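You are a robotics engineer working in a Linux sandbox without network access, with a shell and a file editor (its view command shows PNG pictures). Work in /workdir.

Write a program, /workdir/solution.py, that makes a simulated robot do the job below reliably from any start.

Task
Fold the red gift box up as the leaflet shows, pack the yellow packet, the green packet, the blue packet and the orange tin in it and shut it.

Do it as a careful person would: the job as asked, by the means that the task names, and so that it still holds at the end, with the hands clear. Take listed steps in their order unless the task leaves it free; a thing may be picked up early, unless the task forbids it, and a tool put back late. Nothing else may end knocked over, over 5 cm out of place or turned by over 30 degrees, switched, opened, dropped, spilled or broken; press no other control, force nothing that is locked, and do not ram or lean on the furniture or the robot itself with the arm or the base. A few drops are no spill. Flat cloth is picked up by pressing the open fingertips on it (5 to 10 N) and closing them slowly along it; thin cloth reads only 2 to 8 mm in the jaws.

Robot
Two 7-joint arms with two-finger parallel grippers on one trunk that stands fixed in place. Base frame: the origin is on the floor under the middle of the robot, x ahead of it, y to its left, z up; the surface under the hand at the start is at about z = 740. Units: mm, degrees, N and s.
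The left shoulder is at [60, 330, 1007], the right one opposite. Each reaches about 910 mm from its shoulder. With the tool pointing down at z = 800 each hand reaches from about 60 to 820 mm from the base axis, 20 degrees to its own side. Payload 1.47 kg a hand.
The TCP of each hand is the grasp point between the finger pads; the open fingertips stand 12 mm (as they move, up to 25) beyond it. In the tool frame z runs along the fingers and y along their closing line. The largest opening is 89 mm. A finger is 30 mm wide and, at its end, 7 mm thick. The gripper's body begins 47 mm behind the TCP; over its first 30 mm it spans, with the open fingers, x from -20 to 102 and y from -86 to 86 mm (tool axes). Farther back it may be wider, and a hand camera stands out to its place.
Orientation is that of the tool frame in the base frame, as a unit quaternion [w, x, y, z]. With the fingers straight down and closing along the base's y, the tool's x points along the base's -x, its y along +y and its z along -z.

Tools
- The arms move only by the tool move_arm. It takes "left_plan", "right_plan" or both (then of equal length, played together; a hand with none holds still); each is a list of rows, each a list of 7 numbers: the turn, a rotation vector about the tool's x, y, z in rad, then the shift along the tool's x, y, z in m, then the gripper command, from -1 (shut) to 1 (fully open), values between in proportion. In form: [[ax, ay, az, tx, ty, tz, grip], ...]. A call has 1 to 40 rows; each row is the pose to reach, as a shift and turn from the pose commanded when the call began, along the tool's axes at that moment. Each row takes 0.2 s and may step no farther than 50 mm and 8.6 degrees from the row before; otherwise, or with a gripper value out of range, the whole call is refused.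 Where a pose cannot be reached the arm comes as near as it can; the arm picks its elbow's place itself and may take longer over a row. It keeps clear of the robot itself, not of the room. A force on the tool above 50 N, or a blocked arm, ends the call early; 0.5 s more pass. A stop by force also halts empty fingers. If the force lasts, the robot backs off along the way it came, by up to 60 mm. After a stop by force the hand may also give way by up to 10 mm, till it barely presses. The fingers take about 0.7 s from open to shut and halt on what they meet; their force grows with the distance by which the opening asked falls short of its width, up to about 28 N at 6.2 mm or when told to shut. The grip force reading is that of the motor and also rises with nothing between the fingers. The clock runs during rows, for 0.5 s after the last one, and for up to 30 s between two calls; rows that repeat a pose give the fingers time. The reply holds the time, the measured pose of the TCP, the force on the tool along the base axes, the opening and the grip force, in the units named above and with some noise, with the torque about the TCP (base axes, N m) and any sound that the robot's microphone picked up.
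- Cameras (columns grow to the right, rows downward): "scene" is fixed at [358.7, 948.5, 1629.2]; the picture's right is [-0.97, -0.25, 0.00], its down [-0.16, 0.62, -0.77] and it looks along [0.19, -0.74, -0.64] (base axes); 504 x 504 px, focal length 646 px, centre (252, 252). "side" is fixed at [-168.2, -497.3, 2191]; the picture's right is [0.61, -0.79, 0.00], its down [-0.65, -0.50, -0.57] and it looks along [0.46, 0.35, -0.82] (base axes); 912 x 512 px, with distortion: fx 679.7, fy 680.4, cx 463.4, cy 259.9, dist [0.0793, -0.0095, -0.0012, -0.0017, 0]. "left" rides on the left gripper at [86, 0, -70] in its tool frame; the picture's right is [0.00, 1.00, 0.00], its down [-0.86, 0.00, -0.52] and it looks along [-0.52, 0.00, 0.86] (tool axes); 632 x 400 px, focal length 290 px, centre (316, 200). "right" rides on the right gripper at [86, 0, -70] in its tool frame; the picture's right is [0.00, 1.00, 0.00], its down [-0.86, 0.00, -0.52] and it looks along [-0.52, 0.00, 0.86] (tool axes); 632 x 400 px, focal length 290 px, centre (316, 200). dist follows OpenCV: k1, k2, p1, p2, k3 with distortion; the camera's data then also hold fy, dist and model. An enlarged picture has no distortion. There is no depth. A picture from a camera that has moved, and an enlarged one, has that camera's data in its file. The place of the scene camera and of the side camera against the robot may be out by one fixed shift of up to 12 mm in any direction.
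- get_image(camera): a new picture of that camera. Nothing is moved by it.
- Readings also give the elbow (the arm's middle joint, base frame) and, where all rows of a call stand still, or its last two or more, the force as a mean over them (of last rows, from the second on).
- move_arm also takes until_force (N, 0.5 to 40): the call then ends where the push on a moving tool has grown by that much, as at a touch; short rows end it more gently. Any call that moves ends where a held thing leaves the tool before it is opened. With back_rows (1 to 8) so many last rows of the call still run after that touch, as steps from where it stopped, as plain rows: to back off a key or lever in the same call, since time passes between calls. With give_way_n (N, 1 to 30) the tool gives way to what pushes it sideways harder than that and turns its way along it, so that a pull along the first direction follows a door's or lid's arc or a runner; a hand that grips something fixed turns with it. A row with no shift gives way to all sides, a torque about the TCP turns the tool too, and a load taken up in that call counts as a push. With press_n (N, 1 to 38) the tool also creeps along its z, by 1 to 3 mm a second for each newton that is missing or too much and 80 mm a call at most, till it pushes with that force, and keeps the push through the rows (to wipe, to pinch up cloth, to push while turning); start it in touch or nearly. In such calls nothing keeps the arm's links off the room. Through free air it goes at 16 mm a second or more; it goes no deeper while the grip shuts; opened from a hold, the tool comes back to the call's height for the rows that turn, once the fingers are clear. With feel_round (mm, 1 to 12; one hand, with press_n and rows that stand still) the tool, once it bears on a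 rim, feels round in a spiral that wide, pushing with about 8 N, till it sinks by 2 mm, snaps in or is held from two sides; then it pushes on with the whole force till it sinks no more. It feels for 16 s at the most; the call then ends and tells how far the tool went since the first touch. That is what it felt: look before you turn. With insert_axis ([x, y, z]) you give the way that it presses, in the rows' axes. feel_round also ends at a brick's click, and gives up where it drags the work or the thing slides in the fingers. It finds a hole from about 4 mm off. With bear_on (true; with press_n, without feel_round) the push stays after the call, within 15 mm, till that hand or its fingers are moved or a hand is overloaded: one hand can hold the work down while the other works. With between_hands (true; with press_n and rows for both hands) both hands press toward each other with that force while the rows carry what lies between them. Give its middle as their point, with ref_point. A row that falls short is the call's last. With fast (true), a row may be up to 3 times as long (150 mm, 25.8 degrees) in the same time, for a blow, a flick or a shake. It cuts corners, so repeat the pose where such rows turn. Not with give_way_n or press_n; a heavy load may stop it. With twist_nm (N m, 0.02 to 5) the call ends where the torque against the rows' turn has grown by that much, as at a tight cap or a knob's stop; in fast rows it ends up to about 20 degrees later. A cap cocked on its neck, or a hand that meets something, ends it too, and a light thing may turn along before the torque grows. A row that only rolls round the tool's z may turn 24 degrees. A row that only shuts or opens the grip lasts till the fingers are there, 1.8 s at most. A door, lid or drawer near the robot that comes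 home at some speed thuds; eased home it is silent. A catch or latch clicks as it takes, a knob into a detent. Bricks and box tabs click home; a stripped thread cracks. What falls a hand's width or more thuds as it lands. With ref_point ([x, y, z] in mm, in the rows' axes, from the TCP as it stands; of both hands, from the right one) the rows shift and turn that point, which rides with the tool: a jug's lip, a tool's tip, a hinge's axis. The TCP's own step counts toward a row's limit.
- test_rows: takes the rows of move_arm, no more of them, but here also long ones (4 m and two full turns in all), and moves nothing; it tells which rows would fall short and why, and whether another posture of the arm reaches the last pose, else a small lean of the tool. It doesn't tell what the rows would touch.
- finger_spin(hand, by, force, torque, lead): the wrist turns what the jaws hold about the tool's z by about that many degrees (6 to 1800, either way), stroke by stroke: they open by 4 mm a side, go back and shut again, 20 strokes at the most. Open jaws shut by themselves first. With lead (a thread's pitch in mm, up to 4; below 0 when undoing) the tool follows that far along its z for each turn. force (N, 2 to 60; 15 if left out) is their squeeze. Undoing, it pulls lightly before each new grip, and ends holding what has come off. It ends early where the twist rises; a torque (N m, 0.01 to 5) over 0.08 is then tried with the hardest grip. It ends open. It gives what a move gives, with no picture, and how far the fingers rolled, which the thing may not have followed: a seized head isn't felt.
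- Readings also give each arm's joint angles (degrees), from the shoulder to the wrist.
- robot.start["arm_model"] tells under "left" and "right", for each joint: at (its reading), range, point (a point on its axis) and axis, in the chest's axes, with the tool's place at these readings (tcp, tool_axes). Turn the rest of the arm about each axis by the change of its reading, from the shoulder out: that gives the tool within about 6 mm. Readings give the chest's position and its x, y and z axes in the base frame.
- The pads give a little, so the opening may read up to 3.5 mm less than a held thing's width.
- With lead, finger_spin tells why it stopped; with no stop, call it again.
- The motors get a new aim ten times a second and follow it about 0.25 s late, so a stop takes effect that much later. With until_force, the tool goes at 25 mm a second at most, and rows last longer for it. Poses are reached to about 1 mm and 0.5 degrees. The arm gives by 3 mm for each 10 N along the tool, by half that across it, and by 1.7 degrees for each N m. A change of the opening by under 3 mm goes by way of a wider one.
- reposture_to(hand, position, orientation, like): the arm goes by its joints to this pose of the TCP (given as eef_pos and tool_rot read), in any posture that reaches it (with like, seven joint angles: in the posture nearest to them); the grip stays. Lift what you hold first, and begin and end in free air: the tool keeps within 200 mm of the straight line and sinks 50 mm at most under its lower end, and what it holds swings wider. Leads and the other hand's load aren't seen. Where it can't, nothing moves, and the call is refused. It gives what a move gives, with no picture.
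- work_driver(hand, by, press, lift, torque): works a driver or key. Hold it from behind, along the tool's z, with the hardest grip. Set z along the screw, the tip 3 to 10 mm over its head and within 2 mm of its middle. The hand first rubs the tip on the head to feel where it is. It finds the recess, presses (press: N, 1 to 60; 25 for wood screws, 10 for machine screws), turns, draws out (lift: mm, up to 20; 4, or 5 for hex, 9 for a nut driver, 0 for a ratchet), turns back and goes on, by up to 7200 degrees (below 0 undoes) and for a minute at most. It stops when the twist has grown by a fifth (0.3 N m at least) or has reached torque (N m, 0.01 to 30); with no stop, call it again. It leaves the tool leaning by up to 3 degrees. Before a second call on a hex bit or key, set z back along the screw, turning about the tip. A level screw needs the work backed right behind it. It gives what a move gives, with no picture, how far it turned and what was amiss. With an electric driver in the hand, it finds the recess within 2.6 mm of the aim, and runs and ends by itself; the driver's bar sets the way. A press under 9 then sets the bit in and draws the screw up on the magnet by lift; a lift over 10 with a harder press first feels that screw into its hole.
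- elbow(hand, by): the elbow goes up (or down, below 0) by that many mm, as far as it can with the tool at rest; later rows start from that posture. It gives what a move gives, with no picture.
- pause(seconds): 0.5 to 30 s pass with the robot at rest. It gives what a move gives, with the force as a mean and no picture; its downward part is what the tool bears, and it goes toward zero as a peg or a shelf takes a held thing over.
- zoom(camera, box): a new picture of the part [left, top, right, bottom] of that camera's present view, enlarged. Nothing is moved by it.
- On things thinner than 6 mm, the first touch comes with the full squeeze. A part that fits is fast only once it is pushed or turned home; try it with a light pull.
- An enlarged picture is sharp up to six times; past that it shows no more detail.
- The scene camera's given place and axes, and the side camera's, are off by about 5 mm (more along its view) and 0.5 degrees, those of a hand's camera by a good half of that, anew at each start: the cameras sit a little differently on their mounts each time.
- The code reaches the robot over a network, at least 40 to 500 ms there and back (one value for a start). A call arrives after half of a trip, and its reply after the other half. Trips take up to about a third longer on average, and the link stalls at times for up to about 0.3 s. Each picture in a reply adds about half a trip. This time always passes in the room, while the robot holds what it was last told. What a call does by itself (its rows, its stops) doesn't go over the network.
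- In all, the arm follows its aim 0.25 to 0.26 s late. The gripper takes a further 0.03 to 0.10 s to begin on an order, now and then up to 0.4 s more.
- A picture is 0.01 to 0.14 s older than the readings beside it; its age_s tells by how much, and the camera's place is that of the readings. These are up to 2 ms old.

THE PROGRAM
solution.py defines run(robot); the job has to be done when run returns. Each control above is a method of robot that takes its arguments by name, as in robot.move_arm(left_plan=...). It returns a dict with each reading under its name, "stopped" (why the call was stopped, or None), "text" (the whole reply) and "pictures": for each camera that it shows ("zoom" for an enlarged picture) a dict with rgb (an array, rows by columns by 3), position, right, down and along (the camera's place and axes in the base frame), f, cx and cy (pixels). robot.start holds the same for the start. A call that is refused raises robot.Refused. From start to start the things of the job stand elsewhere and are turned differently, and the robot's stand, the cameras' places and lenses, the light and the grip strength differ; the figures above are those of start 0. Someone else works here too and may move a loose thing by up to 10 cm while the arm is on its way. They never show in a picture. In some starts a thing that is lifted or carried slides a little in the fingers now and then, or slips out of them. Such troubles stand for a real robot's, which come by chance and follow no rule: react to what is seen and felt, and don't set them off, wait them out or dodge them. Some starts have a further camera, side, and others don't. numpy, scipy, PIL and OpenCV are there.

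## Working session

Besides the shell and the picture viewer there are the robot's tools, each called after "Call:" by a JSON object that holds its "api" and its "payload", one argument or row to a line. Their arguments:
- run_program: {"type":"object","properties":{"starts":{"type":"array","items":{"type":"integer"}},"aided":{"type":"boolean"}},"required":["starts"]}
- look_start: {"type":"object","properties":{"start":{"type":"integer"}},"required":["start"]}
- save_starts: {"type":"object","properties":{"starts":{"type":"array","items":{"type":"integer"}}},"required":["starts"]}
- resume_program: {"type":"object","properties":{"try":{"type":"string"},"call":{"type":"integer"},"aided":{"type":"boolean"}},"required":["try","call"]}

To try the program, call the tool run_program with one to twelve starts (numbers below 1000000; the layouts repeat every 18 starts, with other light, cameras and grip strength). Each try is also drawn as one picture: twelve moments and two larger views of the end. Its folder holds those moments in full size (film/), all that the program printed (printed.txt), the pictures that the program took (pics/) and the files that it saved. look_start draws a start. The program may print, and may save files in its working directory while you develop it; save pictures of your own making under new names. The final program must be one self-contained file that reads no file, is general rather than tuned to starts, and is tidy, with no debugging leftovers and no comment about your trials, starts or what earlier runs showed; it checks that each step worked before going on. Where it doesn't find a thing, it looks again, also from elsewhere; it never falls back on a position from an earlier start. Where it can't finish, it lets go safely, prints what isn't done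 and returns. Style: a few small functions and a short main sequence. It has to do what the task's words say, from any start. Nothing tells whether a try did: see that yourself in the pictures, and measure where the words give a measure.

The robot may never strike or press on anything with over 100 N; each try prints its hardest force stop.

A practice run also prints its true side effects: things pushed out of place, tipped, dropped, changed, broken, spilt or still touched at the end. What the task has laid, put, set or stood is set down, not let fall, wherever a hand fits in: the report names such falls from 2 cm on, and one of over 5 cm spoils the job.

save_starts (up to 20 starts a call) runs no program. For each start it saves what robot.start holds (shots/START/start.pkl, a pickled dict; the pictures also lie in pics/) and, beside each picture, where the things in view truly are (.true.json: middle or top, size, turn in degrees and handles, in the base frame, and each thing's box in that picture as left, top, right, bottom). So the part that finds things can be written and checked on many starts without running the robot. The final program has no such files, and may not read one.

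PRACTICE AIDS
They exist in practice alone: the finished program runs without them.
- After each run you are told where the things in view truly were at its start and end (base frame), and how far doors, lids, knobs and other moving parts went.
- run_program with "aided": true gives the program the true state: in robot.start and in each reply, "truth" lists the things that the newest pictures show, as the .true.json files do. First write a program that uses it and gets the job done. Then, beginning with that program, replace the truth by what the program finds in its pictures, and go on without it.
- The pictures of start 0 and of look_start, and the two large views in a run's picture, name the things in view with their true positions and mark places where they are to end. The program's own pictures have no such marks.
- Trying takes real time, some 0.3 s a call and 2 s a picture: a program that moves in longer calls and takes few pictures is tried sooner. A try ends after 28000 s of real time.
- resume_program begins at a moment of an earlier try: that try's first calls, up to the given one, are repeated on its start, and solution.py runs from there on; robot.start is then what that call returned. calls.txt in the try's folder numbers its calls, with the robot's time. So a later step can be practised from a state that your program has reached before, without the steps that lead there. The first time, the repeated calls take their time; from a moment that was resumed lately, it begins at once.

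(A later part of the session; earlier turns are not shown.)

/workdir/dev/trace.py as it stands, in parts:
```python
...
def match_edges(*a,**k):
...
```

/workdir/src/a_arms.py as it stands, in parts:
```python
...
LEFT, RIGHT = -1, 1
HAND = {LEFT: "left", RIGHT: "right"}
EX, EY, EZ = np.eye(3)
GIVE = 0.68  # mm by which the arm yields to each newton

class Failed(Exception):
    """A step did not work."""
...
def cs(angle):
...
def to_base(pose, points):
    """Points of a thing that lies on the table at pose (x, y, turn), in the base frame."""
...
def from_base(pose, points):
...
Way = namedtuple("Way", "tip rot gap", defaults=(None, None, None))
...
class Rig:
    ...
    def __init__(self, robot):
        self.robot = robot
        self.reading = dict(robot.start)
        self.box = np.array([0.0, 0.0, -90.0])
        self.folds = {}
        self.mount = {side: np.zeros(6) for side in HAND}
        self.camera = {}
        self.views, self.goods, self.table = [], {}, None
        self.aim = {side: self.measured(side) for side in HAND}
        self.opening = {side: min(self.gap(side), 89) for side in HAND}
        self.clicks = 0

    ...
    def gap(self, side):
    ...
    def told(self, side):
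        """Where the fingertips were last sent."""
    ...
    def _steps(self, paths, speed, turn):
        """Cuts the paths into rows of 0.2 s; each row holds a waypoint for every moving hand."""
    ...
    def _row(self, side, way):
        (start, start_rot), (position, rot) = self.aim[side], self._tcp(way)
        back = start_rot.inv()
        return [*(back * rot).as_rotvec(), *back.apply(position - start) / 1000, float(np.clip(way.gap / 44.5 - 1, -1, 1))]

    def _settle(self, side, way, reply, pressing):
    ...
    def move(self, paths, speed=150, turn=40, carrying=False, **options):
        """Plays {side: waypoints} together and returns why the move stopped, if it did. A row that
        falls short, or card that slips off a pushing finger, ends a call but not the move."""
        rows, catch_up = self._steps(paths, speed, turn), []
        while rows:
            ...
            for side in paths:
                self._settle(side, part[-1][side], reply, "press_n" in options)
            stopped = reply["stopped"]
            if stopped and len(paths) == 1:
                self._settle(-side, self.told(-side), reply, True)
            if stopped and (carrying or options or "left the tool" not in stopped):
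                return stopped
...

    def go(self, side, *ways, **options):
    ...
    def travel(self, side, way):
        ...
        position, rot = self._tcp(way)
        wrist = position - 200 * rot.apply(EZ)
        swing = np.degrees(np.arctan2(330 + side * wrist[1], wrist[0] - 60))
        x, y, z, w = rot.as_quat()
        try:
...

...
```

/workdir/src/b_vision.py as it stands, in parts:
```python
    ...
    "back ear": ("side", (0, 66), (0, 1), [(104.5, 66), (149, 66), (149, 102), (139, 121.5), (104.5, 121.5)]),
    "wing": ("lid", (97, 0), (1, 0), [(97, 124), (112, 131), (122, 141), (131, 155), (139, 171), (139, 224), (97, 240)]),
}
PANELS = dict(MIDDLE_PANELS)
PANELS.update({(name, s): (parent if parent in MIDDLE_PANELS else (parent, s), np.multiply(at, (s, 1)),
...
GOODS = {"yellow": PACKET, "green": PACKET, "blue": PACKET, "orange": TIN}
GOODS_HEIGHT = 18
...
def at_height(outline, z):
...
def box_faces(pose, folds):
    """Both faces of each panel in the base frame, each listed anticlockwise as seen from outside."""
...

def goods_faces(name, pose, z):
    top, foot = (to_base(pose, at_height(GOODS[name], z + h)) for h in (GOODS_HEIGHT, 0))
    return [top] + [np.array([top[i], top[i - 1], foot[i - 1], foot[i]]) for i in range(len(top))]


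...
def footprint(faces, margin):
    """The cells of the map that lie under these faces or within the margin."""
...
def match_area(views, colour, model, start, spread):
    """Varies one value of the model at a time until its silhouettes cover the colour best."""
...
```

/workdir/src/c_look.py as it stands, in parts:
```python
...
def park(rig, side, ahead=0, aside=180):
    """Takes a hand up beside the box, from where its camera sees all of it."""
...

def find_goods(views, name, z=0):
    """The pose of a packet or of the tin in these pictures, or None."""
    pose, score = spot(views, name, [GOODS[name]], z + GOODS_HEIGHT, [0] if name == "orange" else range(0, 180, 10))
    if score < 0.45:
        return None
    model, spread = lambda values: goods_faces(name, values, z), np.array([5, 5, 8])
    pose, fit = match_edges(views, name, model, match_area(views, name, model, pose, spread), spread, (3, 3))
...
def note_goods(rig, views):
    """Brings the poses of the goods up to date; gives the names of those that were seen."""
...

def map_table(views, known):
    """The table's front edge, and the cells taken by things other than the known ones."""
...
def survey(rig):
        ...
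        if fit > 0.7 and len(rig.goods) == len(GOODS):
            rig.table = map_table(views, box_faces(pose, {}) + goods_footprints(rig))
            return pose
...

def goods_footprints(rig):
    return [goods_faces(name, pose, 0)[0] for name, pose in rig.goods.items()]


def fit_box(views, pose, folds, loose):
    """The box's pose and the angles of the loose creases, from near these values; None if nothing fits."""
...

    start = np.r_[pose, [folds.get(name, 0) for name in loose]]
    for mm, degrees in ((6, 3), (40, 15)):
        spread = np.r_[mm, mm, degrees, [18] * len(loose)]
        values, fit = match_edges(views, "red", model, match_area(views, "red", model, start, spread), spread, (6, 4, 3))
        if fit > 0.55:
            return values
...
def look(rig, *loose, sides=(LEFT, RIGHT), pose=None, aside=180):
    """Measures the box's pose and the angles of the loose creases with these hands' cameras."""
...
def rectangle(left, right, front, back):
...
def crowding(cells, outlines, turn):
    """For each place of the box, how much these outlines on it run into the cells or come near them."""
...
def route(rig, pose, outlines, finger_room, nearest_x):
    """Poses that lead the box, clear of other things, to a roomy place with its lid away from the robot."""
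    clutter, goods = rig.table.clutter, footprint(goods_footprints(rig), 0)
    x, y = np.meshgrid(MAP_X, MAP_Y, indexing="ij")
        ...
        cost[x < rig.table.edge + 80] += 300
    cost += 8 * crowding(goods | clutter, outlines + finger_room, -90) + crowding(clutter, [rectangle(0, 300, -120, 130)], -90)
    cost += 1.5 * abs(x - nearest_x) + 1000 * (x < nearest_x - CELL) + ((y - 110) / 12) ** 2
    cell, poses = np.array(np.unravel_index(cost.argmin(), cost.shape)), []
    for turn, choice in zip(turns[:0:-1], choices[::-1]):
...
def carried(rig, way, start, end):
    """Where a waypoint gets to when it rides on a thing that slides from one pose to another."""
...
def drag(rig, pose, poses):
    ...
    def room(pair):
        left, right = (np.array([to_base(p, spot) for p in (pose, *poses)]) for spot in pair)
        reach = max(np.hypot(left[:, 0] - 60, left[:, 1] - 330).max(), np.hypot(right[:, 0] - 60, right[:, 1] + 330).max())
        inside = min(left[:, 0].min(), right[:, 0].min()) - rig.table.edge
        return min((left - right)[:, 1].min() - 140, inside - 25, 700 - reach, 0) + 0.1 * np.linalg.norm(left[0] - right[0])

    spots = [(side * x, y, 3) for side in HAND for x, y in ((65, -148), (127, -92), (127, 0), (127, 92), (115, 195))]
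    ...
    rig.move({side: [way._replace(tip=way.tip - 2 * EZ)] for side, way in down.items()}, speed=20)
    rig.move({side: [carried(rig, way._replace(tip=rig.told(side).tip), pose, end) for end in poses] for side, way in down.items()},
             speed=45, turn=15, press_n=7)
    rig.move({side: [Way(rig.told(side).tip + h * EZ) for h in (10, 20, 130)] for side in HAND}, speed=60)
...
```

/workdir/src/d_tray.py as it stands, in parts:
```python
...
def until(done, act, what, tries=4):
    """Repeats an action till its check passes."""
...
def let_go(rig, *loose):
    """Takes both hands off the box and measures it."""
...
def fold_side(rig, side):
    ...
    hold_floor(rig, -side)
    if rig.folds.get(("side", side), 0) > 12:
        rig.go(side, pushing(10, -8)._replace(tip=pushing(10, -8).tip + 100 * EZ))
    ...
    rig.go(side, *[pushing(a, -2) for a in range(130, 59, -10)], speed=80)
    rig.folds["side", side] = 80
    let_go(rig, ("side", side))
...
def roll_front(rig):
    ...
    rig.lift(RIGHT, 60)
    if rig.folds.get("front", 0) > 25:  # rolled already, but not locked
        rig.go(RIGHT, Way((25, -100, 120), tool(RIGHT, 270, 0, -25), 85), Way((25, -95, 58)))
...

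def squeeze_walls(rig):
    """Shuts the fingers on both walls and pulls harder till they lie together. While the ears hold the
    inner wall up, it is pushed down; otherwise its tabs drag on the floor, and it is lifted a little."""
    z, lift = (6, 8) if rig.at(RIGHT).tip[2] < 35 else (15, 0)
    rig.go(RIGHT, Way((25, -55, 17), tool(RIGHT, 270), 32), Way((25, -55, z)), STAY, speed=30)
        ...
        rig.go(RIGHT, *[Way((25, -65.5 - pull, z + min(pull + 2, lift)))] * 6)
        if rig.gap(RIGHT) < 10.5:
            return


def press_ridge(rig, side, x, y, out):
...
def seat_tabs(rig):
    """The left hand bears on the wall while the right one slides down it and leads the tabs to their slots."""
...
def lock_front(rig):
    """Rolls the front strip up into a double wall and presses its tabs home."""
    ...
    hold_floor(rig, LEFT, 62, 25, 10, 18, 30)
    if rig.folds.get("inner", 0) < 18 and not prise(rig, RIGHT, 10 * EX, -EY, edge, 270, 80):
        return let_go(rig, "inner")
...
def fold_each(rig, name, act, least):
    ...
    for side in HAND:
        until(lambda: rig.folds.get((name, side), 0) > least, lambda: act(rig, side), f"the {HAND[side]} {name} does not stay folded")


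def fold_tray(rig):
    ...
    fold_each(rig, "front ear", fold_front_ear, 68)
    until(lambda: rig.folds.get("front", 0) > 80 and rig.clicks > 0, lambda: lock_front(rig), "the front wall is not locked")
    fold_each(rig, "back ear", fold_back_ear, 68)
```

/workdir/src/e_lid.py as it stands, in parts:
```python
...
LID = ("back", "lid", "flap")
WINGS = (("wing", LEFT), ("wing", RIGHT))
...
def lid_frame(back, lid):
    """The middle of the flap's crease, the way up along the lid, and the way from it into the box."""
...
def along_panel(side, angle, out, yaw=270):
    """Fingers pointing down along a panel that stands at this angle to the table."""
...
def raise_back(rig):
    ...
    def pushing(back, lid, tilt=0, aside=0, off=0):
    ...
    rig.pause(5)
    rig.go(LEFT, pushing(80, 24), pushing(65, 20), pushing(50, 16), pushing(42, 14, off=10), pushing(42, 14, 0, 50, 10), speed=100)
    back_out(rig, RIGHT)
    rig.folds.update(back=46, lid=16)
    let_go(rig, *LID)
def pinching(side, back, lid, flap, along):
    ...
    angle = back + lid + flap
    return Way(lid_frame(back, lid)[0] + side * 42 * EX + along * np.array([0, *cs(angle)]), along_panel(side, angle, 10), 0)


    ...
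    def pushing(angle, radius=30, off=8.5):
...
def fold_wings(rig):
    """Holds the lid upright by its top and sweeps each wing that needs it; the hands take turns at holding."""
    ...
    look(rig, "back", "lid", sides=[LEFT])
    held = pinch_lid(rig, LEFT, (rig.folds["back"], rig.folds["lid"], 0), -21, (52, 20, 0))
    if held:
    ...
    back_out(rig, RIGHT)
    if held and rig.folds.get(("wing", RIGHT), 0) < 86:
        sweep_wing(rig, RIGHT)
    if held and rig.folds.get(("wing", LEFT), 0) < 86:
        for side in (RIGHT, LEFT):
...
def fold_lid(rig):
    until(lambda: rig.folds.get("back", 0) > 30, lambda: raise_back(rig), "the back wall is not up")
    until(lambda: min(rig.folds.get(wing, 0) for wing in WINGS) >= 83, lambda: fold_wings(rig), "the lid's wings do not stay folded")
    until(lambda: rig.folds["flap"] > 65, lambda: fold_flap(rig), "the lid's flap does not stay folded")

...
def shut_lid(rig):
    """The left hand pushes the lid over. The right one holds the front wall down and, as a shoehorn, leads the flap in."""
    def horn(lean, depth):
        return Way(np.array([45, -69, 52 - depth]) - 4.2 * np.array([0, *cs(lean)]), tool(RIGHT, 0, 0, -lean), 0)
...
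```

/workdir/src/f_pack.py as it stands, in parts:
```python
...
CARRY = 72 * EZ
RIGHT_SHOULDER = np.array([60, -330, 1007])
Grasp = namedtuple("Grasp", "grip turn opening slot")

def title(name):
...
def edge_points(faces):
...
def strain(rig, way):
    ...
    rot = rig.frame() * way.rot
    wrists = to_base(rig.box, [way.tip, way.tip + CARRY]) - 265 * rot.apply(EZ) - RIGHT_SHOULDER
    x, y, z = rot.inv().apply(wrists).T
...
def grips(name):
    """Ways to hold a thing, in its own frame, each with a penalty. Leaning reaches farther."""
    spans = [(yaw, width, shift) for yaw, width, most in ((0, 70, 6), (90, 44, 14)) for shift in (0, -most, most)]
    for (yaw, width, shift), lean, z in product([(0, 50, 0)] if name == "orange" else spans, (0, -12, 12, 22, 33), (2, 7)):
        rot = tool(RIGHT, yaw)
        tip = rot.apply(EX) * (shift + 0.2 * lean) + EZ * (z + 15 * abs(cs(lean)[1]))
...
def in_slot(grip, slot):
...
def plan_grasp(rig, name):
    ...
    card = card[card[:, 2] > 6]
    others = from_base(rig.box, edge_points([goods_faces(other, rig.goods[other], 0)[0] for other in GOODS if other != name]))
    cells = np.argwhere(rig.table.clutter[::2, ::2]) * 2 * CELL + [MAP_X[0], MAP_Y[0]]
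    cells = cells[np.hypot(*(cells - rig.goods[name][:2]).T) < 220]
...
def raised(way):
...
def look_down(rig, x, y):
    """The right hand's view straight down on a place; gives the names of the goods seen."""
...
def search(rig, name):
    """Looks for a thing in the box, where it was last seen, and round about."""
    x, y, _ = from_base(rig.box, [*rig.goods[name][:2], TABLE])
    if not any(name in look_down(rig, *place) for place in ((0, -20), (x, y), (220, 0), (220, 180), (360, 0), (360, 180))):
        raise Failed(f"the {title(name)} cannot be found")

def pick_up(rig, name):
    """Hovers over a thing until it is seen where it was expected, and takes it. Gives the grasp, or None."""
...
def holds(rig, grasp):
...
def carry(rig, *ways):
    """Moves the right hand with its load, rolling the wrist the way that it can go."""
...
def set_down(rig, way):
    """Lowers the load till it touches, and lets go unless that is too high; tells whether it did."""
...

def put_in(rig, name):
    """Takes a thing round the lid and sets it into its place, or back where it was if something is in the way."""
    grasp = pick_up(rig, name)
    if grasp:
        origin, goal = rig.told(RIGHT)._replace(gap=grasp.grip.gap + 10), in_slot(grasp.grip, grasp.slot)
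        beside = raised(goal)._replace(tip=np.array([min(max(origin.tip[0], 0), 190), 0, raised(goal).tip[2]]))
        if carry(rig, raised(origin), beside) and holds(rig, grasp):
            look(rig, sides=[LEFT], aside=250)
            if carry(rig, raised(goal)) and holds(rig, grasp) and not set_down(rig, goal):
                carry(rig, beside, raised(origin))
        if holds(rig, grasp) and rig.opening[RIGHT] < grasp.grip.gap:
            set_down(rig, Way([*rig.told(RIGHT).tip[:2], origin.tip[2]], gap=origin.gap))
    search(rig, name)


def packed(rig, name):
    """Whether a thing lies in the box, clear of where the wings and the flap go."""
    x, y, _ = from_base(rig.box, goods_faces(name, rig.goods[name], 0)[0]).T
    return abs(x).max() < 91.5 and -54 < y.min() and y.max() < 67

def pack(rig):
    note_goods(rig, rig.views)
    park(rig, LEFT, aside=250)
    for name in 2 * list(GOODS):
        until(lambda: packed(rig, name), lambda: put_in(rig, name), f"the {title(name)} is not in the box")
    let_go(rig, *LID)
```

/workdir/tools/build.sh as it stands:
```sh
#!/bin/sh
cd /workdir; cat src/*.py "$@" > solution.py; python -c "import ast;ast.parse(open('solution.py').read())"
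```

```bash
cd /workdir; tools/lk 069 'FAIL|END|!!|LOOK.* lid q' 150
```

```text
== 069_start10
!! #140 bear_down:656<press_ridge heard: click, click
LOOK #381 lid q=0.99 [419.1 129.5 -90.6  85.9 106.5] 92.7 16.4
END LFE=90 LS=90 LBE=89 WT=83 RFE=90 LLW=91 L=93 RS=90 RBE=89 RLW=93
== 069_start11
!! #121 bear_down:656<press_ridge heard: click, click
!! #376 shut_lid:1092<again stopped in row 3 (right hand): the force on the tool passed its limit at 50 N (the readings are from after the stop); the 
LOOK #387 lid q=0.96 [417.2 117.4 -88.5  86.2  93.1] 92.4 15.1
END RBE=89 LFE=90 RS=90 LS=90 WT=88 RFE=90 LBE=89 LLW=94 L=92 RLW=89
== 069_start13
!! #133 bear_down:656<press_ridge heard: click, click
LOOK #382 lid q=0.97 [422.4  89.7 -88.7  87.5  91.8] 92.6 14.9
END LFE=90 LS=90 LBE=89 RFE=90 RS=90 WT=88 RBE=89 LLW=92 RLW=93 L=93
== 069_start15
!! #158 bear_down:656<press_ridge heard: click, click
!! #369 carry:1244<put_in stopped in row 34 (right hand): the held thing left the tool; the commanded pose is now the measured one
LOOK #418 lid q=0.96 [426.2 114.4 -89.7  86.9 105.3] 92.4 16.8
END RBE=89 L=92 RLW=93 RS=90 WT=83 RFE=90 LLW=90 LBE=89 LS=90 LFE=90
== 069_start16
!! #139 squeeze_walls:808<lock_front stopped in row 3 (right hand): the held thing left the tool; the commanded pose is now the measured one
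!! #140 squeeze_walls:808<lock_front stopped in row 3 (right hand): the held thing left the tool; the commanded pose is now the measured one
!! #141 squeeze_walls:808<lock_front stopped in row 1 (right hand): the held thing left the tool; the commanded pose is now the measured one
!! #142 squeeze_walls:808<lock_front stopped in row 1 (right hand): the held thing left the tool; the commanded pose is now the measured one
!! #143 squeeze_walls:808<lock_front stopped in row 1 (right hand): the held thing left the tool; the commanded pose is now the measured one
!! #144 squeeze_walls:808<lock_front stopped in row 1 (right hand): the held thing left the tool; the commanded pose is now the measured one
!! #145 squeeze_walls:808<lock_front stopped in row 1 (right hand): the held thing left the tool; the commanded pose is now the measured one
!! #146 squeeze_walls:808<lock_front stopped in row 1 (right hand): the held thing left the tool; the commanded pose is now the measured one
!! #148 squeeze_walls:808<lock_front stopped in row 1 (right hand): the held thing left the tool; the commanded pose is now the measured one
!! #149 squeeze_walls:808<lock_front stopped in row 5 (right hand): the held thing left the tool; the commanded pose is now the measured one
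!! #150 squeeze_walls:808<lock_front stopped in row 1 (right hand): the held thing left the tool; the commanded pose is now the measured one
!! #151 squeeze_walls:808<lock_front stopped in row 1 (right hand): the held thing left the tool; the commanded pose is now the measured one
!! #152 squeeze_walls:808<lock_front stopped in row 1 (right hand): the held thing left the tool; the commanded pose is now the measured one
!! #153 squeeze_walls:808<lock_front stopped in row 1 (right hand): the held thing left the tool; the commanded pose is now the measured one
!! #155 squeeze_walls:808<lock_front stopped in row 1 (right hand): the held thing left the tool; the commanded pose is now the measured one
!! #157 squeeze_walls:808<lock_front stopped in row 3 (right hand): the held thing left the tool; the commanded pose is now the measured one
!! #158 squeeze_walls:808<lock_front stopped in row 3 (right hand): the held thing left the tool; the commanded pose is now the measured one
!! #160 squeeze_walls:808<lock_front stopped in row 3 (right hand): the held thing left the tool; the commanded pose is now the measured one
!! #241 bear_down:656<press_ridge heard: click, click
LOOK #503 lid q=0.91 [419.  162.8 -88.2  87.6  91.8] 92.8 16.1
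END WT=84 LFE=90 LS=90 RS=90 LBE=89 LLW=91 RBE=89 RLW=94 RFE=90 L=93
== 069_start9
!! #132 bear_down:656<press_ridge heard: click, click
LOOK #373 lid q=0.90 [430.9 103.  -88.9  85.8 128.9] 92.5 16.0
END LFE=90 LS=90 WT=83 LBE=89 RS=90 RFE=90 RBE=89 LLW=91 L=92 RLW=94
```

```bash
cd /workdir; NOBOX=1 tools/seg 069_start16 128 246 150 | grep -v "park:\|^!!\|press_ridge\|ease" | sed -E 's/l\(-[56][0-9] [12][0-9] [56]\)F\([^)]*\)g0//' | cut -c1-130 | head -90; tools/seg 069_start11 370 382 150
```

```text
#128 roll_front:783  r(9 -138 60)F(1 0 1)g85 
#129 roll_front:788  r(26 -189 8)F(0 -0 0)g0 
#130 roll_front:790  r(25 -76 69)F(-1 -1 3)g56 IW=36 WT=15 FW=86 LFE=89 RFE=89
#131 roll_front:792  r(25 -47 48)F(14 -5 37)g40 IW=76 WT=19 FW=92 LFE=100 RFE=101
#132 squeeze_walls:805  r(22 -55 20)F(-1 -4 9)g40 IW=68 FW=89 LFE=91 RFE=90
#133 squeeze_walls:806  r(23 -65 19)F(-2 -0 7)g32 IW=82 FW=83 LFE=88 RFE=88
#134 squeeze_walls:808  r(23 -65 19)F(-3 -0 6)g32 
#135 squeeze_walls:808  r(23 -65 19)F(-3 0 6)g32 
#136 squeeze_walls:808  r(24 -65 19)F(-4 3 3)g32 IW=84
#137 squeeze_walls:808  r(25 -66 18)F(-3 6 3)g32 
#138 squeeze_walls:808  r(25 -68 19)F(-3 7 3)g32 WT=21
#147 squeeze_walls:808  r(25 -72 20)F(3 5 7)g30 IW=88 FW=77 LS=83 RS=83
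#154 squeeze_walls:808  r(25 -74 18)F(0 3 6)g30 IW=91 FW=75 LS=84 RS=84
#156 squeeze_walls:808  r(25 -75 18)F(1 3 6)g30 
#159 squeeze_walls:808  r(25 -76 19)F(1 1 6)g30 
#161 squeeze_walls:808  r(25 -76 19)F(1 1 5)g30 FW=73
#167 bear_down:656 l(-72 -76 56)F(-6 -6 17)g0 
#168 bear_down:656 l(-72 -77 56)F(-3 -8 37)g0 r(26 -77 20)F(2 0 2)g30 IW=86 WT=26
#169 bear_down:656 l(-72 -80 55)F(-1 -5 37)g0 r(25 -79 20)F(2 -3 3)g30 
#170 seat_tabs:827 l(-73 -79 54)F(-4 -4 36)g0 r(21 -77 12)F(12 -8 31)g31 IW=95 LS=89 RS=89
#173 seat_tabs:831 l(-69 -87 74)F(-1 -0 -0)g0 r(25 -81 14)F(1 1 7)g30 IW=97 WT=22 FW=70 BW=-2
#174 seat_tabs:832 r(25 -81 14)F(1 0 8)g30 
#180 bear_down:656 l(-73 -81 56)F(-6 -7 17)g0 r(29 -82 15)F(3 2 1)g30 
#181 bear_down:656 l(-73 -83 55)F(-3 -8 38)g0 IW=92 WT=27
#182 bear_down:656 l(-73 -86 53)F(1 -5 38)g0 r(28 -85 17)F(3 -4 4)g30 
#183 seat_tabs:827 l(-74 -84 53)F(-2 -1 36)g0 r(25 -82 12)F(12 -6 29)g32 IW=96
#186 seat_tabs:831 l(-72 -91 77)F(-0 0 0)g0 r(28 -85 16)F(-1 2 6)g31 WT=24 FW=67
#187 seat_tabs:832 r(28 -85 15)F(0 1 7)g31 FW=65
#193 bear_down:656 l(-71 -86 54)F(-6 -4 15)g0 
#194 bear_down:656 l(-71 -88 52)F(-4 -11 36)g0 r(30 -88 16)F(3 0 2)g31 IW=93 WT=28
#195 bear_down:656 l(-71 -90 51)F(-1 -4 36)g0 r(29 -89 17)F(3 -3 3)g31 
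#196 seat_tabs:827 l(-72 -88 51)F(-3 1 35)g0 r(24 -85 13)F(11 -5 29)g32 
#199 seat_tabs:831 l(-69 -98 74)F(1 0 -0)g0 r(26 -88 17)F(-2 1 7)g32 IW=96 WT=24 FW=57
#200 seat_tabs:832 r(27 -89 16)F(-1 2 8)g32 
#206 bear_down:656 l(-71 -86 52)F(-5 -6 16)g0 r(29 -88 17)F(2 2 1)g31 
#207 bear_down:656 l(-71 -88 51)F(-3 -9 37)g0 r(28 -89 17)F(3 -0 1)g31 WT=26
#208 bear_down:656 l(-71 -90 50)F(-1 -4 37)g0 r(27 -90 18)F(2 -3 2)g31 
#209 seat_tabs:827 l(-71 -88 50)F(-2 1 37)g0 r(23 -86 14)F(10 -6 31)g32 LS=90 RS=90
#212 seat_tabs:831 l(-68 -98 74)F(1 -0 0)g0 r(27 -91 17)F(-2 1 7)g32 FW=51 RFE=86
#213 seat_tabs:832 r(27 -91 17)F(-1 -1 8)g32 
#214 lock_front:847 r(28 -92 15)F(0 -1 9)g56 WT=21 FW=48 LFE=84 LS=85 RS=86 RFE=84
#215 lock_front:850 l(-68 -97 101)F(-0 1 -0)g0 r(29 -94 40)F(-0 0 -0)g52 IW=57 WT=12 FW=44 LS=80 RS=81
LOOK #221 let_go:677 at (527 197 -89) q=0.91 err (1.0 0.1 0.4) front wall=39/44 | IW=57 WT=12 FW=44 LFE=83 LS=80 RS=81 RFE=83
#223 hold_floor:663 l(-62 23 13)F(-1 1 -0)g0 
#224 hold_floor:664 l(-61 25 7)F(-0 0 2)g0 
#225 bear_down:656  
#226 bear_down:656  
#227 bear_down:656  
LOOK #229 hold_floor:667 at (527 197 -89) q=0.83 err (1.2 0.7 0.4) | IW=57 WT=12 FW=44 LFE=83 LS=80 RS=81
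#230 roll_front:785  r(26 -93 56)F(1 -0 -0)g85 
#231 roll_front:786  r(24 -53 39)F(7 -5 16)g48 IW=98 WT=8 FW=77 LFE=87 RFE=87
#232 squeeze_walls:805  r(24 -53 18)F(-2 5 -0)g39 IW=122 WT=12 FW=86 LFE=89 LS=88 RS=88 RFE=89
#233 squeeze_walls:806  r(25 -66 13)F(1 -2 -1)g14 IW=128 WT=42 FW=91
#234 squeeze_walls:808  r(26 -68 13)F(2 -5 -2)g9 IW=122 WT=57
#240 bear_down:656 l(-74 -65 55)F(-5 -4 16)g0 IW=118 WT=62
#241 bear_down:656 l(-74 -64 52)F(-5 -7 35)g0 IW=97 WT=84
#242 bear_down:656 l(-74 -65 52)F(-0 -1 38)g0 r(26 -67 17)F(1 2 -3)g10 
#245 lock_front:847 l(-74 -64 52)F(-1 1 37)g0 r(28 -68 16)F(1 0 0)g29 IW=94 WT=87
#370 shut_lid:1081 l(-180 -1 200)F(-0 -1 0)g0 r(43 -72 49)F(5 -5 22)g0  box (-1.9 1.0 -0.1) 
#372 shut_lid:1082 l(-50 255 56)F(0 -0 0)g0 r(43 -71 49)F(6 -4 20)g0  box (-1.9 1.0 -0.1) 
#373 shut_lid:1083 l(-50 -17 114)F(1 1 0)g0 r(43 -71 49)F(5 -4 20)g0 L=57 box (-1.9 1.0 -0.1) 
#374 shut_lid:1086 r(42 -73 51)F(4 -5 18)g0 LF=93 box (-2.9 1.0 -0.1) 
#375 shut_lid:1087 l(-50 -32 81)F(-0 0 2)g0 r(42 -72 51)F(3 -5 18)g0 L=76 LF=101 box (-2.9 1.0 -0.1) 
!! #376 shut_lid:1092 stopped in row 3 (right hand): the force on the tool passed its limit at 50 N (the readings are from after the stop); the comman
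#376 shut_lid:1092 r(43 -73 52)F(0 0 0)g0 LF=97 box (-2.9 2.0 -0.1) touch
#377 shut_lid:1093 l(-51 -36 50)F(-0 1 3)g0 L=93 LF=88 box (-2.9 2.0 -0.1) 
#379 shut_lid:1095 l(-51 -36 60)F(0 -0 -1)g0  box (-2.9 2.0 -0.1) 
#380 shut_lid:1096 l(-49 -86 150)F(-0 -1 -0)g0  box (-2.9 2.0 -0.1) 
#381 shut_lid:1097 r(46 -75 110)F(-0 0 0)g0  box (-2.9 2.0 -0.1) 
```

```bash
cd /workdir; ls runs/069_start11 | grep -v pkl; grep -n -E "^ *37[4-7]\b" runs/069_start11/calls.txt | cut -c1-400; grep -n "#376" runs/069_start11/log.txt | cut -c1-400; for d in runs/06[679]_start*; do grep -E "shut_lid:10(70|92)<|shut_lid:10(65|87)<" $d/log.txt | grep -v '!!' | sed -E 's/ box \(.*//; s/ t[0-9]+ shut_lid:[0-9]+<again//' | tr '\n' ' ' | cut -c1-170; echo; done | grep .
```

```text
calls.txt
film
film.png
log.txt
pics
printed.txt
solution.py
374:374 858.0 s move_arm
375:375 861.2 s move_arm
376:376 862.5 s move_arm
377:377 865.3 s move_arm
302:!! #376 shut_lid:1092<again stopped in row 3 (right hand): the force on the tool passed its limit at 50 N (the readings are from after the stop); the commanded pose is now the measured one
303:  #376 t862 shut_lid:1092<again r(43 -73 52)F(0 0 0)g0 LF=97 box (-2.9 2.0 -0.1) touch
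  #412 l(-50 -33 80)F(-2 2 2)g0 r(42 -73 51)F(5 -5 20)g0 L=76 LF=100   #413 r(45 -73 91)F(1 0 0)g0 LF=98 
  #427 l(-50 -32 81)F(1 -0 2)g0 r(43 -73 51)F(5 -5 21)g0 L=76 LF=101   #428 r(47 -74 91)F(1 0 0)g0 LF=97   #451 l(-50 -31 80)F(-0 -0 1)g0 r(42 -73 51)F(2 -2 19)g0 L=81 LF
  #390 l(-50 -32 80)F(0 1 2)g0 r(43 -72 51)F(4 -4 18)g0 LF=102 L=76   #391 r(46 -73 91)F(0 0 -1)g0 LF=98 
  #389 l(-50 -32 80)F(-1 1 2)g0 r(42 -72 51)F(3 -4 18)g0 L=76 LF=103   #390 r(46 -73 91)F(-0 1 -0)g0 LF=97 
  #369 l(-49 -32 81)F(0 0 2)g0 r(42 -73 51)F(4 -4 18)g0 L=76 LF=99   #370 r(45 -74 91)F(-1 0 0)g0 LF=97 
  #375 l(-50 -32 81)F(-0 0 2)g0 r(42 -72 51)F(3 -5 18)g0 L=76 LF=101   #376 r(43 -73 52)F(0 0 0)g0 LF=97 
  #370 l(-50 -32 81)F(0 1 1)g0 r(43 -72 51)F(6 -7 20)g0 L=76 LF=102   #371 r(44 -73 90)F(-1 -1 0)g0 LF=97 
  #406 l(-51 -31 80)F(0 1 2)g0 r(41 -73 51)F(3 -3 19)g0 L=76 LF=100   #407 r(45 -74 90)F(0 -1 -0)g0 LF=97 
  #491 l(-50 -32 80)F(-1 2 1)g0 r(42 -74 51)F(3 -5 17)g0 L=76 LF=99   #492 r(45 -74 91)F(-0 0 -0)g0 LF=98 
  #361 l(-50 -32 81)F(0 1 2)g0 r(42 -72 52)F(3 -5 18)g0 L=76 LF=102   #362 r(45 -73 91)F(1 0 0)g0 LF=98 
```

```bash
cd /workdir; python - <<'E'
def sub(p,*pairs):
    s=open(p).read()
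    for a,b in pairs:
        assert s.count(a)==1,(p,a,s.count(a)); s=s.replace(a,b)
    open(p,'w').write(s)
sub('src/d_tray.py',
('''    inner wall up, it is pushed down; otherwise its tabs drag on the floor, and it is lifted a little."""''',
 '''    inner wall up, it is pushed down; otherwise its tabs drag on the floor, and it is lifted a little.
    Tells whether they came together."""'''),
('''        if rig.gap(RIGHT) < 10.5:
            return
''','''        if rig.gap(RIGHT) < 10.5:
            break
    return rig.gap(RIGHT) < 18
'''),
('''    squeeze_walls(rig)
    seat_tabs(rig)
''','''    if squeeze_walls(rig):
        seat_tabs(rig)
'''))
sub('src/a_arms.py',
("rows, catch_up = self._steps(paths, speed, turn), []","rows, catch_up, stops = self._steps(paths, speed, turn), [], 0"),
('''            stopped = reply["stopped"]
''','''            stopped = reply["stopped"]
            stops += bool(stopped)
'''),
('if stopped and (carrying or options or "left the tool" not in stopped):','if stopped and (carrying or options or stops > 9 or "left the tool" not in stopped):'))
s=open('src/f_pack.py').read()
a=s.index("def put_in"); b=s.index("def packed"); c=s.index("def pack(rig)")
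s=s[:a]+'''def put_in(rig, name):
    """Takes a thing round the lid and sets it into its place, or back where it was if something is in the way.
    Tells whether it was set down in the box."""
    grasp, done = pick_up(rig, name), False
    if grasp:
        origin, goal = rig.told(RIGHT)._replace(gap=grasp.grip.gap + 10), in_slot(grasp.grip, grasp.slot)
        beside = goal._replace(tip=np.array([np.clip(origin.tip[0], 0, 190), 0, goal.tip[2]]))
        if carry(rig, raised(origin), raised(beside)) and holds(rig, grasp):
            look(rig, sides=[LEFT], aside=250)
            if carry(rig, raised(goal)) and holds(rig, grasp):
                done = set_down(rig, goal)
        if not done and holds(rig, grasp) and carry(rig, raised(beside), raised(origin)):
            set_down(rig, origin)
    search(rig, name)
    return done


'''+s[b:c]+'''def pack(rig):
    """Whatever slips on the way is picked up again and set down, even if it fell into the box."""
    note_goods(rig, rig.views)
    park(rig, LEFT, aside=250)
    for name in GOODS:
        for _ in range(4):
            if put_in(rig, name) and packed(rig, name):
                break
    for name in GOODS:
        until(lambda: packed(rig, name), lambda: put_in(rig, name), f"the {title(name)} is not in the box", 2)
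    let_go(rig, *LID)
'''
open('src/f_pack.py','w').write(s)
E
tools/build.sh; awk 'length>120{print FILENAME": "FNR": "length}' src/*.py; grep -n "set_down\|def holds" -A0 src/f_pack.py
```

```text
src/a_arms.py: 153: 123
src/b_vision.py: 24: 121
src/c_look.py: 89: 121
src/c_look.py: 134: 127
src/c_look.py: 154: 123
src/c_look.py: 156: 124
src/c_look.py: 164: 132
src/d_tray.py: 264: 134
src/d_tray.py: 270: 125
src/e_lid.py: 45: 131
src/e_lid.py: 54: 125
src/e_lid.py: 137: 133
src/e_lid.py: 156: 123
src/f_pack.py: 44: 123
src/f_pack.py: 65: 126
src/f_pack.py: 100: 123
133:def holds(rig, grasp):
--
149:def set_down(rig, way):
--
169:                done = set_down(rig, goal)
--
171:            set_down(rig, origin)
```

```bash
cd /workdir; cat > tools/edit.py <<'E'
def sub(p,*pairs):
    p='/workdir/src/'+p; s=open(p).read()
    for a,b in pairs:
        assert s.count(a)==1,(p,a,s.count(a)); s=s.replace(a,b)
    open(p,'w').write(s)
E
cd tools; python - <<'E'
from edit import sub
sub('f_pack.py',
('''            if carry(rig, raised(goal)) and holds(rig, grasp):
                done = set_down(rig, goal)
        if not done and holds(rig, grasp) and carry(rig, raised(beside), raised(origin)):
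            set_down(rig, origin)
''','''            done = carry(rig, raised(goal)) and holds(rig, grasp) and set_down(rig, goal)
            if not done and holds(rig, grasp):
                carry(rig, raised(beside), raised(origin))
        below = Way([*rig.told(RIGHT).tip[:2], origin.tip[2]], gap=origin.gap)
        if not done and holds(rig, grasp) and not set_down(rig, below):
            raise Failed(f"there is no room to set the {title(name)} down")
'''),
('''    spans = [(yaw, width, shift) for yaw, width, most in ((0, 70, 6), (90, 44, 14)) for shift in (0, -most, most)]
    for (yaw, width, shift), lean, z in product([(0, 50, 0)] if name == "orange" else spans, (0, -12, 12, 22, 33), (2, 7)):
''','''    spans = [(0, 50, 0)] if name == "orange" else [
        (yaw, width, shift) for yaw, width, most in ((0, 70, 6), (90, 44, 14)) for shift in (0, -most, most)]
    for (yaw, width, shift), lean, z in product(spans, (0, -12, 12, 22, 33), (2, 7)):
'''),
('''    others = from_base(rig.box, edge_points([goods_faces(other, rig.goods[other], 0)[0] for other in GOODS if other != name]))
''','''    others = from_base(rig.box, edge_points([goods_top(rig, other) for other in GOODS if other != name]))
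'''),
('''    if not any(name in look_down(rig, *place) for place in ((0, -20), (x, y), (220, 0), (220, 180), (360, 0), (360, 180))):
''','''    places = (0, -20), (x, y), (220, 0), (220, 180), (360, 0), (360, 180)
    if not any(name in look_down(rig, *place) for place in places):
'''),
("goods_faces(name, rig.goods[name], 0)[0]).T","goods_top(rig, name)).T"))
sub('a_arms.py',
('''        return [*(back * rot).as_rotvec(), *back.apply(position - start) / 1000, float(np.clip(way.gap / 44.5 - 1, -1, 1))]
''','''        grip = float(np.clip(way.gap / 44.5 - 1, -1, 1))
        return [*(back * rot).as_rotvec(), *back.apply(position - start) / 1000, grip]
'''))
sub('b_vision.py',
('''    "wing": ("lid", (97, 0), (1, 0), [(97, 124), (112, 131), (122, 141), (131, 155), (139, 171), (139, 224), (97, 240)]),
''','''    "wing": ("lid", (97, 0), (1, 0),
             [(97, 124), (112, 131), (122, 141), (131, 155), (139, 171), (139, 224), (97, 240)]),
'''),
('''def goods_faces(name, pose, z):
    top, foot = (to_base(pose, at_height(GOODS[name], z + h)) for h in (GOODS_HEIGHT, 0))
''','''def goods_faces(name, pose):
    """The top of a packet or of the tin, and then its sides."""
    top, foot = (to_base(pose, at_height(GOODS[name], z)) for z in (GOODS_HEIGHT, 0))
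'''))
sub('c_look.py',
("def find_goods(views, name, z=0):","def find_goods(views, name):"),
("[GOODS[name]], z + GOODS_HEIGHT,","[GOODS[name]], GOODS_HEIGHT,"),
("goods_faces(name, values, z)","goods_faces(name, values)"),
('''def goods_footprints(rig):
    return [goods_faces(name, pose, 0)[0] for name, pose in rig.goods.items()]


''',''),
('''def map_table(views, known):''','''def goods_top(rig, name):
    return goods_faces(name, rig.goods[name])[0]


def map_table(views, known):'''),
("box_faces(pose, {}) + goods_footprints(rig))","box_faces(pose, {}) + [goods_top(rig, name) for name in GOODS])"),
("footprint(goods_footprints(rig), 0)","footprint([goods_top(rig, name) for name in GOODS], 0)"),
('''        values, fit = match_edges(views, "red", model, match_area(views, "red", model, start, spread), spread, (6, 4, 3))
''','''        rough = match_area(views, "red", model, start, spread)
        values, fit = match_edges(views, "red", model, rough, spread, (6, 4, 3))
'''),
('''    cost += 8 * crowding(goods | clutter, outlines + finger_room, -90) + crowding(clutter, [rectangle(0, 300, -120, 130)], -90)
''','''    cost += 8 * crowding(goods | clutter, outlines + finger_room, -90)
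    cost += crowding(clutter, [rectangle(0, 300, -120, 130)], -90)
'''),
('''        reach = max(np.hypot(left[:, 0] - 60, left[:, 1] - 330).max(), np.hypot(right[:, 0] - 60, right[:, 1] + 330).max())
        inside = min(left[:, 0].min(), right[:, 0].min()) - rig.table.edge
        return min((left - right)[:, 1].min() - 140, inside - 25, 700 - reach, 0) + 0.1 * np.linalg.norm(left[0] - right[0])
''','''        reach = max(np.hypot(*(way - SHOULDER[side])[:, :2].T).max() for side, way in zip(HAND, (left, right)))
        inside = min(left[:, 0].min(), right[:, 0].min()) - rig.table.edge
        apart = (left - right)[:, 1].min()
        return min(apart - 140, inside - 25, 700 - reach, 0) + 0.1 * np.linalg.norm(left[0] - right[0])
'''),
('''    rig.move({side: [carried(rig, way._replace(tip=rig.told(side).tip), pose, end) for end in poses] for side, way in down.items()},
''','''    rig.move({side: [carried(rig, rig.told(side), pose, end) for end in poses] for side in HAND},
'''))
sub('a_arms.py',
('''EX, EY, EZ = np.eye(3)
''','''SHOULDER = {side: np.array([60, -330 * side, 1007]) for side in HAND}
EX, EY, EZ = np.eye(3)
'''),
('''        wrist = position - 200 * rot.apply(EZ)
        swing = np.degrees(np.arctan2(330 + side * wrist[1], wrist[0] - 60))
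''','''        wrist = position - 200 * rot.apply(EZ) - SHOULDER[side]
        swing = np.degrees(np.arctan2(side * wrist[1], wrist[0]))
'''))
sub('f_pack.py',("RIGHT_SHOULDER = np.array([60, -330, 1007])\n",""),("- RIGHT_SHOULDER","- SHOULDER[RIGHT]"))
sub('d_tray.py',
('''        until(lambda: rig.folds.get((name, side), 0) > least, lambda: act(rig, side), f"the {HAND[side]} {name} does not stay folded")
''','''        until(lambda: rig.folds[name, side] > least, lambda: act(rig, side),
              f"the {HAND[side]} {name} does not stay folded")
'''),
('''    until(lambda: rig.folds.get("front", 0) > 80 and rig.clicks > 0, lambda: lock_front(rig), "the front wall is not locked")
''','''    until(lambda: rig.folds["front"] > 80 and rig.clicks, lambda: lock_front(rig), "the front wall is not locked")
'''),
('rig.folds.get(("side", side), 0)','rig.folds["side", side]'),('rig.folds.get("front", 0) > 25','rig.folds["front"] > 25'),('rig.folds.get("inner", 0)','rig.folds["inner"]'))
sub('a_arms.py',("self.folds = {}","self.folds = dict.fromkeys(PANELS, 0)"))
sub('c_look.py',("[folds.get(name, 0) for name in loose]","[folds[name] for name in loose]"))
sub('e_lid.py',
('''    rig.go(LEFT, pushing(80, 24), pushing(65, 20), pushing(50, 16), pushing(42, 14, off=10), pushing(42, 14, 0, 50, 10), speed=100)
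''','''    rig.go(LEFT, pushing(80, 24), pushing(65, 20), pushing(50, 16), pushing(42, 14, off=10),
           pushing(42, 14, aside=50, off=10), speed=100)
'''),
('''    return Way(lid_frame(back, lid)[0] + side * 42 * EX + along * np.array([0, *cs(angle)]), along_panel(side, angle, 10), 0)
''','''    tip = lid_frame(back, lid)[0] + side * 42 * EX + along * np.array([0, *cs(angle)])
    return Way(tip, along_panel(side, angle, 10), 0)
'''),
('rig.folds.get(("wing", RIGHT), 0)','rig.folds["wing", RIGHT]'),('rig.folds.get(("wing", LEFT), 0)','rig.folds["wing", LEFT]'),
('rig.folds.get("back", 0)','rig.folds["back"]'),
('''    until(lambda: min(rig.folds.get(wing, 0) for wing in WINGS) >= 83, lambda: fold_wings(rig), "the lid's wings do not stay folded")
''','''    until(lambda: all(rig.folds[wing] >= 83 for wing in WINGS), lambda: fold_wings(rig),
          "the lid's wings do not stay folded")
'''),
('''    """The left hand pushes the lid over. The right one holds the front wall down and, as a shoehorn, leads the flap in."""
''','''    """The left hand pushes the lid over. The right one holds the front wall down and leads the flap in."""
'''))
E
cd ..; tools/build.sh; awk 'length>120{print FILENAME": "FNR": "length}' src/*.py; python -m pyflakes solution.py 2>&1 | head; grep -n "folds.get\|goods_faces(" solution.py dev/trace.py tools/*.py | cut -c1-150
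```

```text
python3.13: No module named pyflakes
solution.py:271:        if folds.get(name):
solution.py:279:def goods_faces(name, pose):
solution.py:500:    model, spread = lambda values: goods_faces(name, values), np.array([5, 5, 8])
solution.py:513:    return goods_faces(name, rig.goods[name])[0]
tools/gall.py:13:        model,spread=lambda v:goods_faces(name,v,0),np.array([5,5,8])
tools/gtest.py:8:model,spread=lambda v:goods_faces(name,v,0),np.array([5,5,8])
tools/plantest.py:12:        g=plan_grasp(rig,n); others=[goods_faces(o,p,0)[0] for o,p in rig.goods.items() if o!=n]
tools/seegoods.py:11:        if p is not None: faces+=goods_faces(name,p,0)
tools/seelook.py:6:if v is None: v=np.r_[box,[folds.get(n,0) for n in loose]]
```

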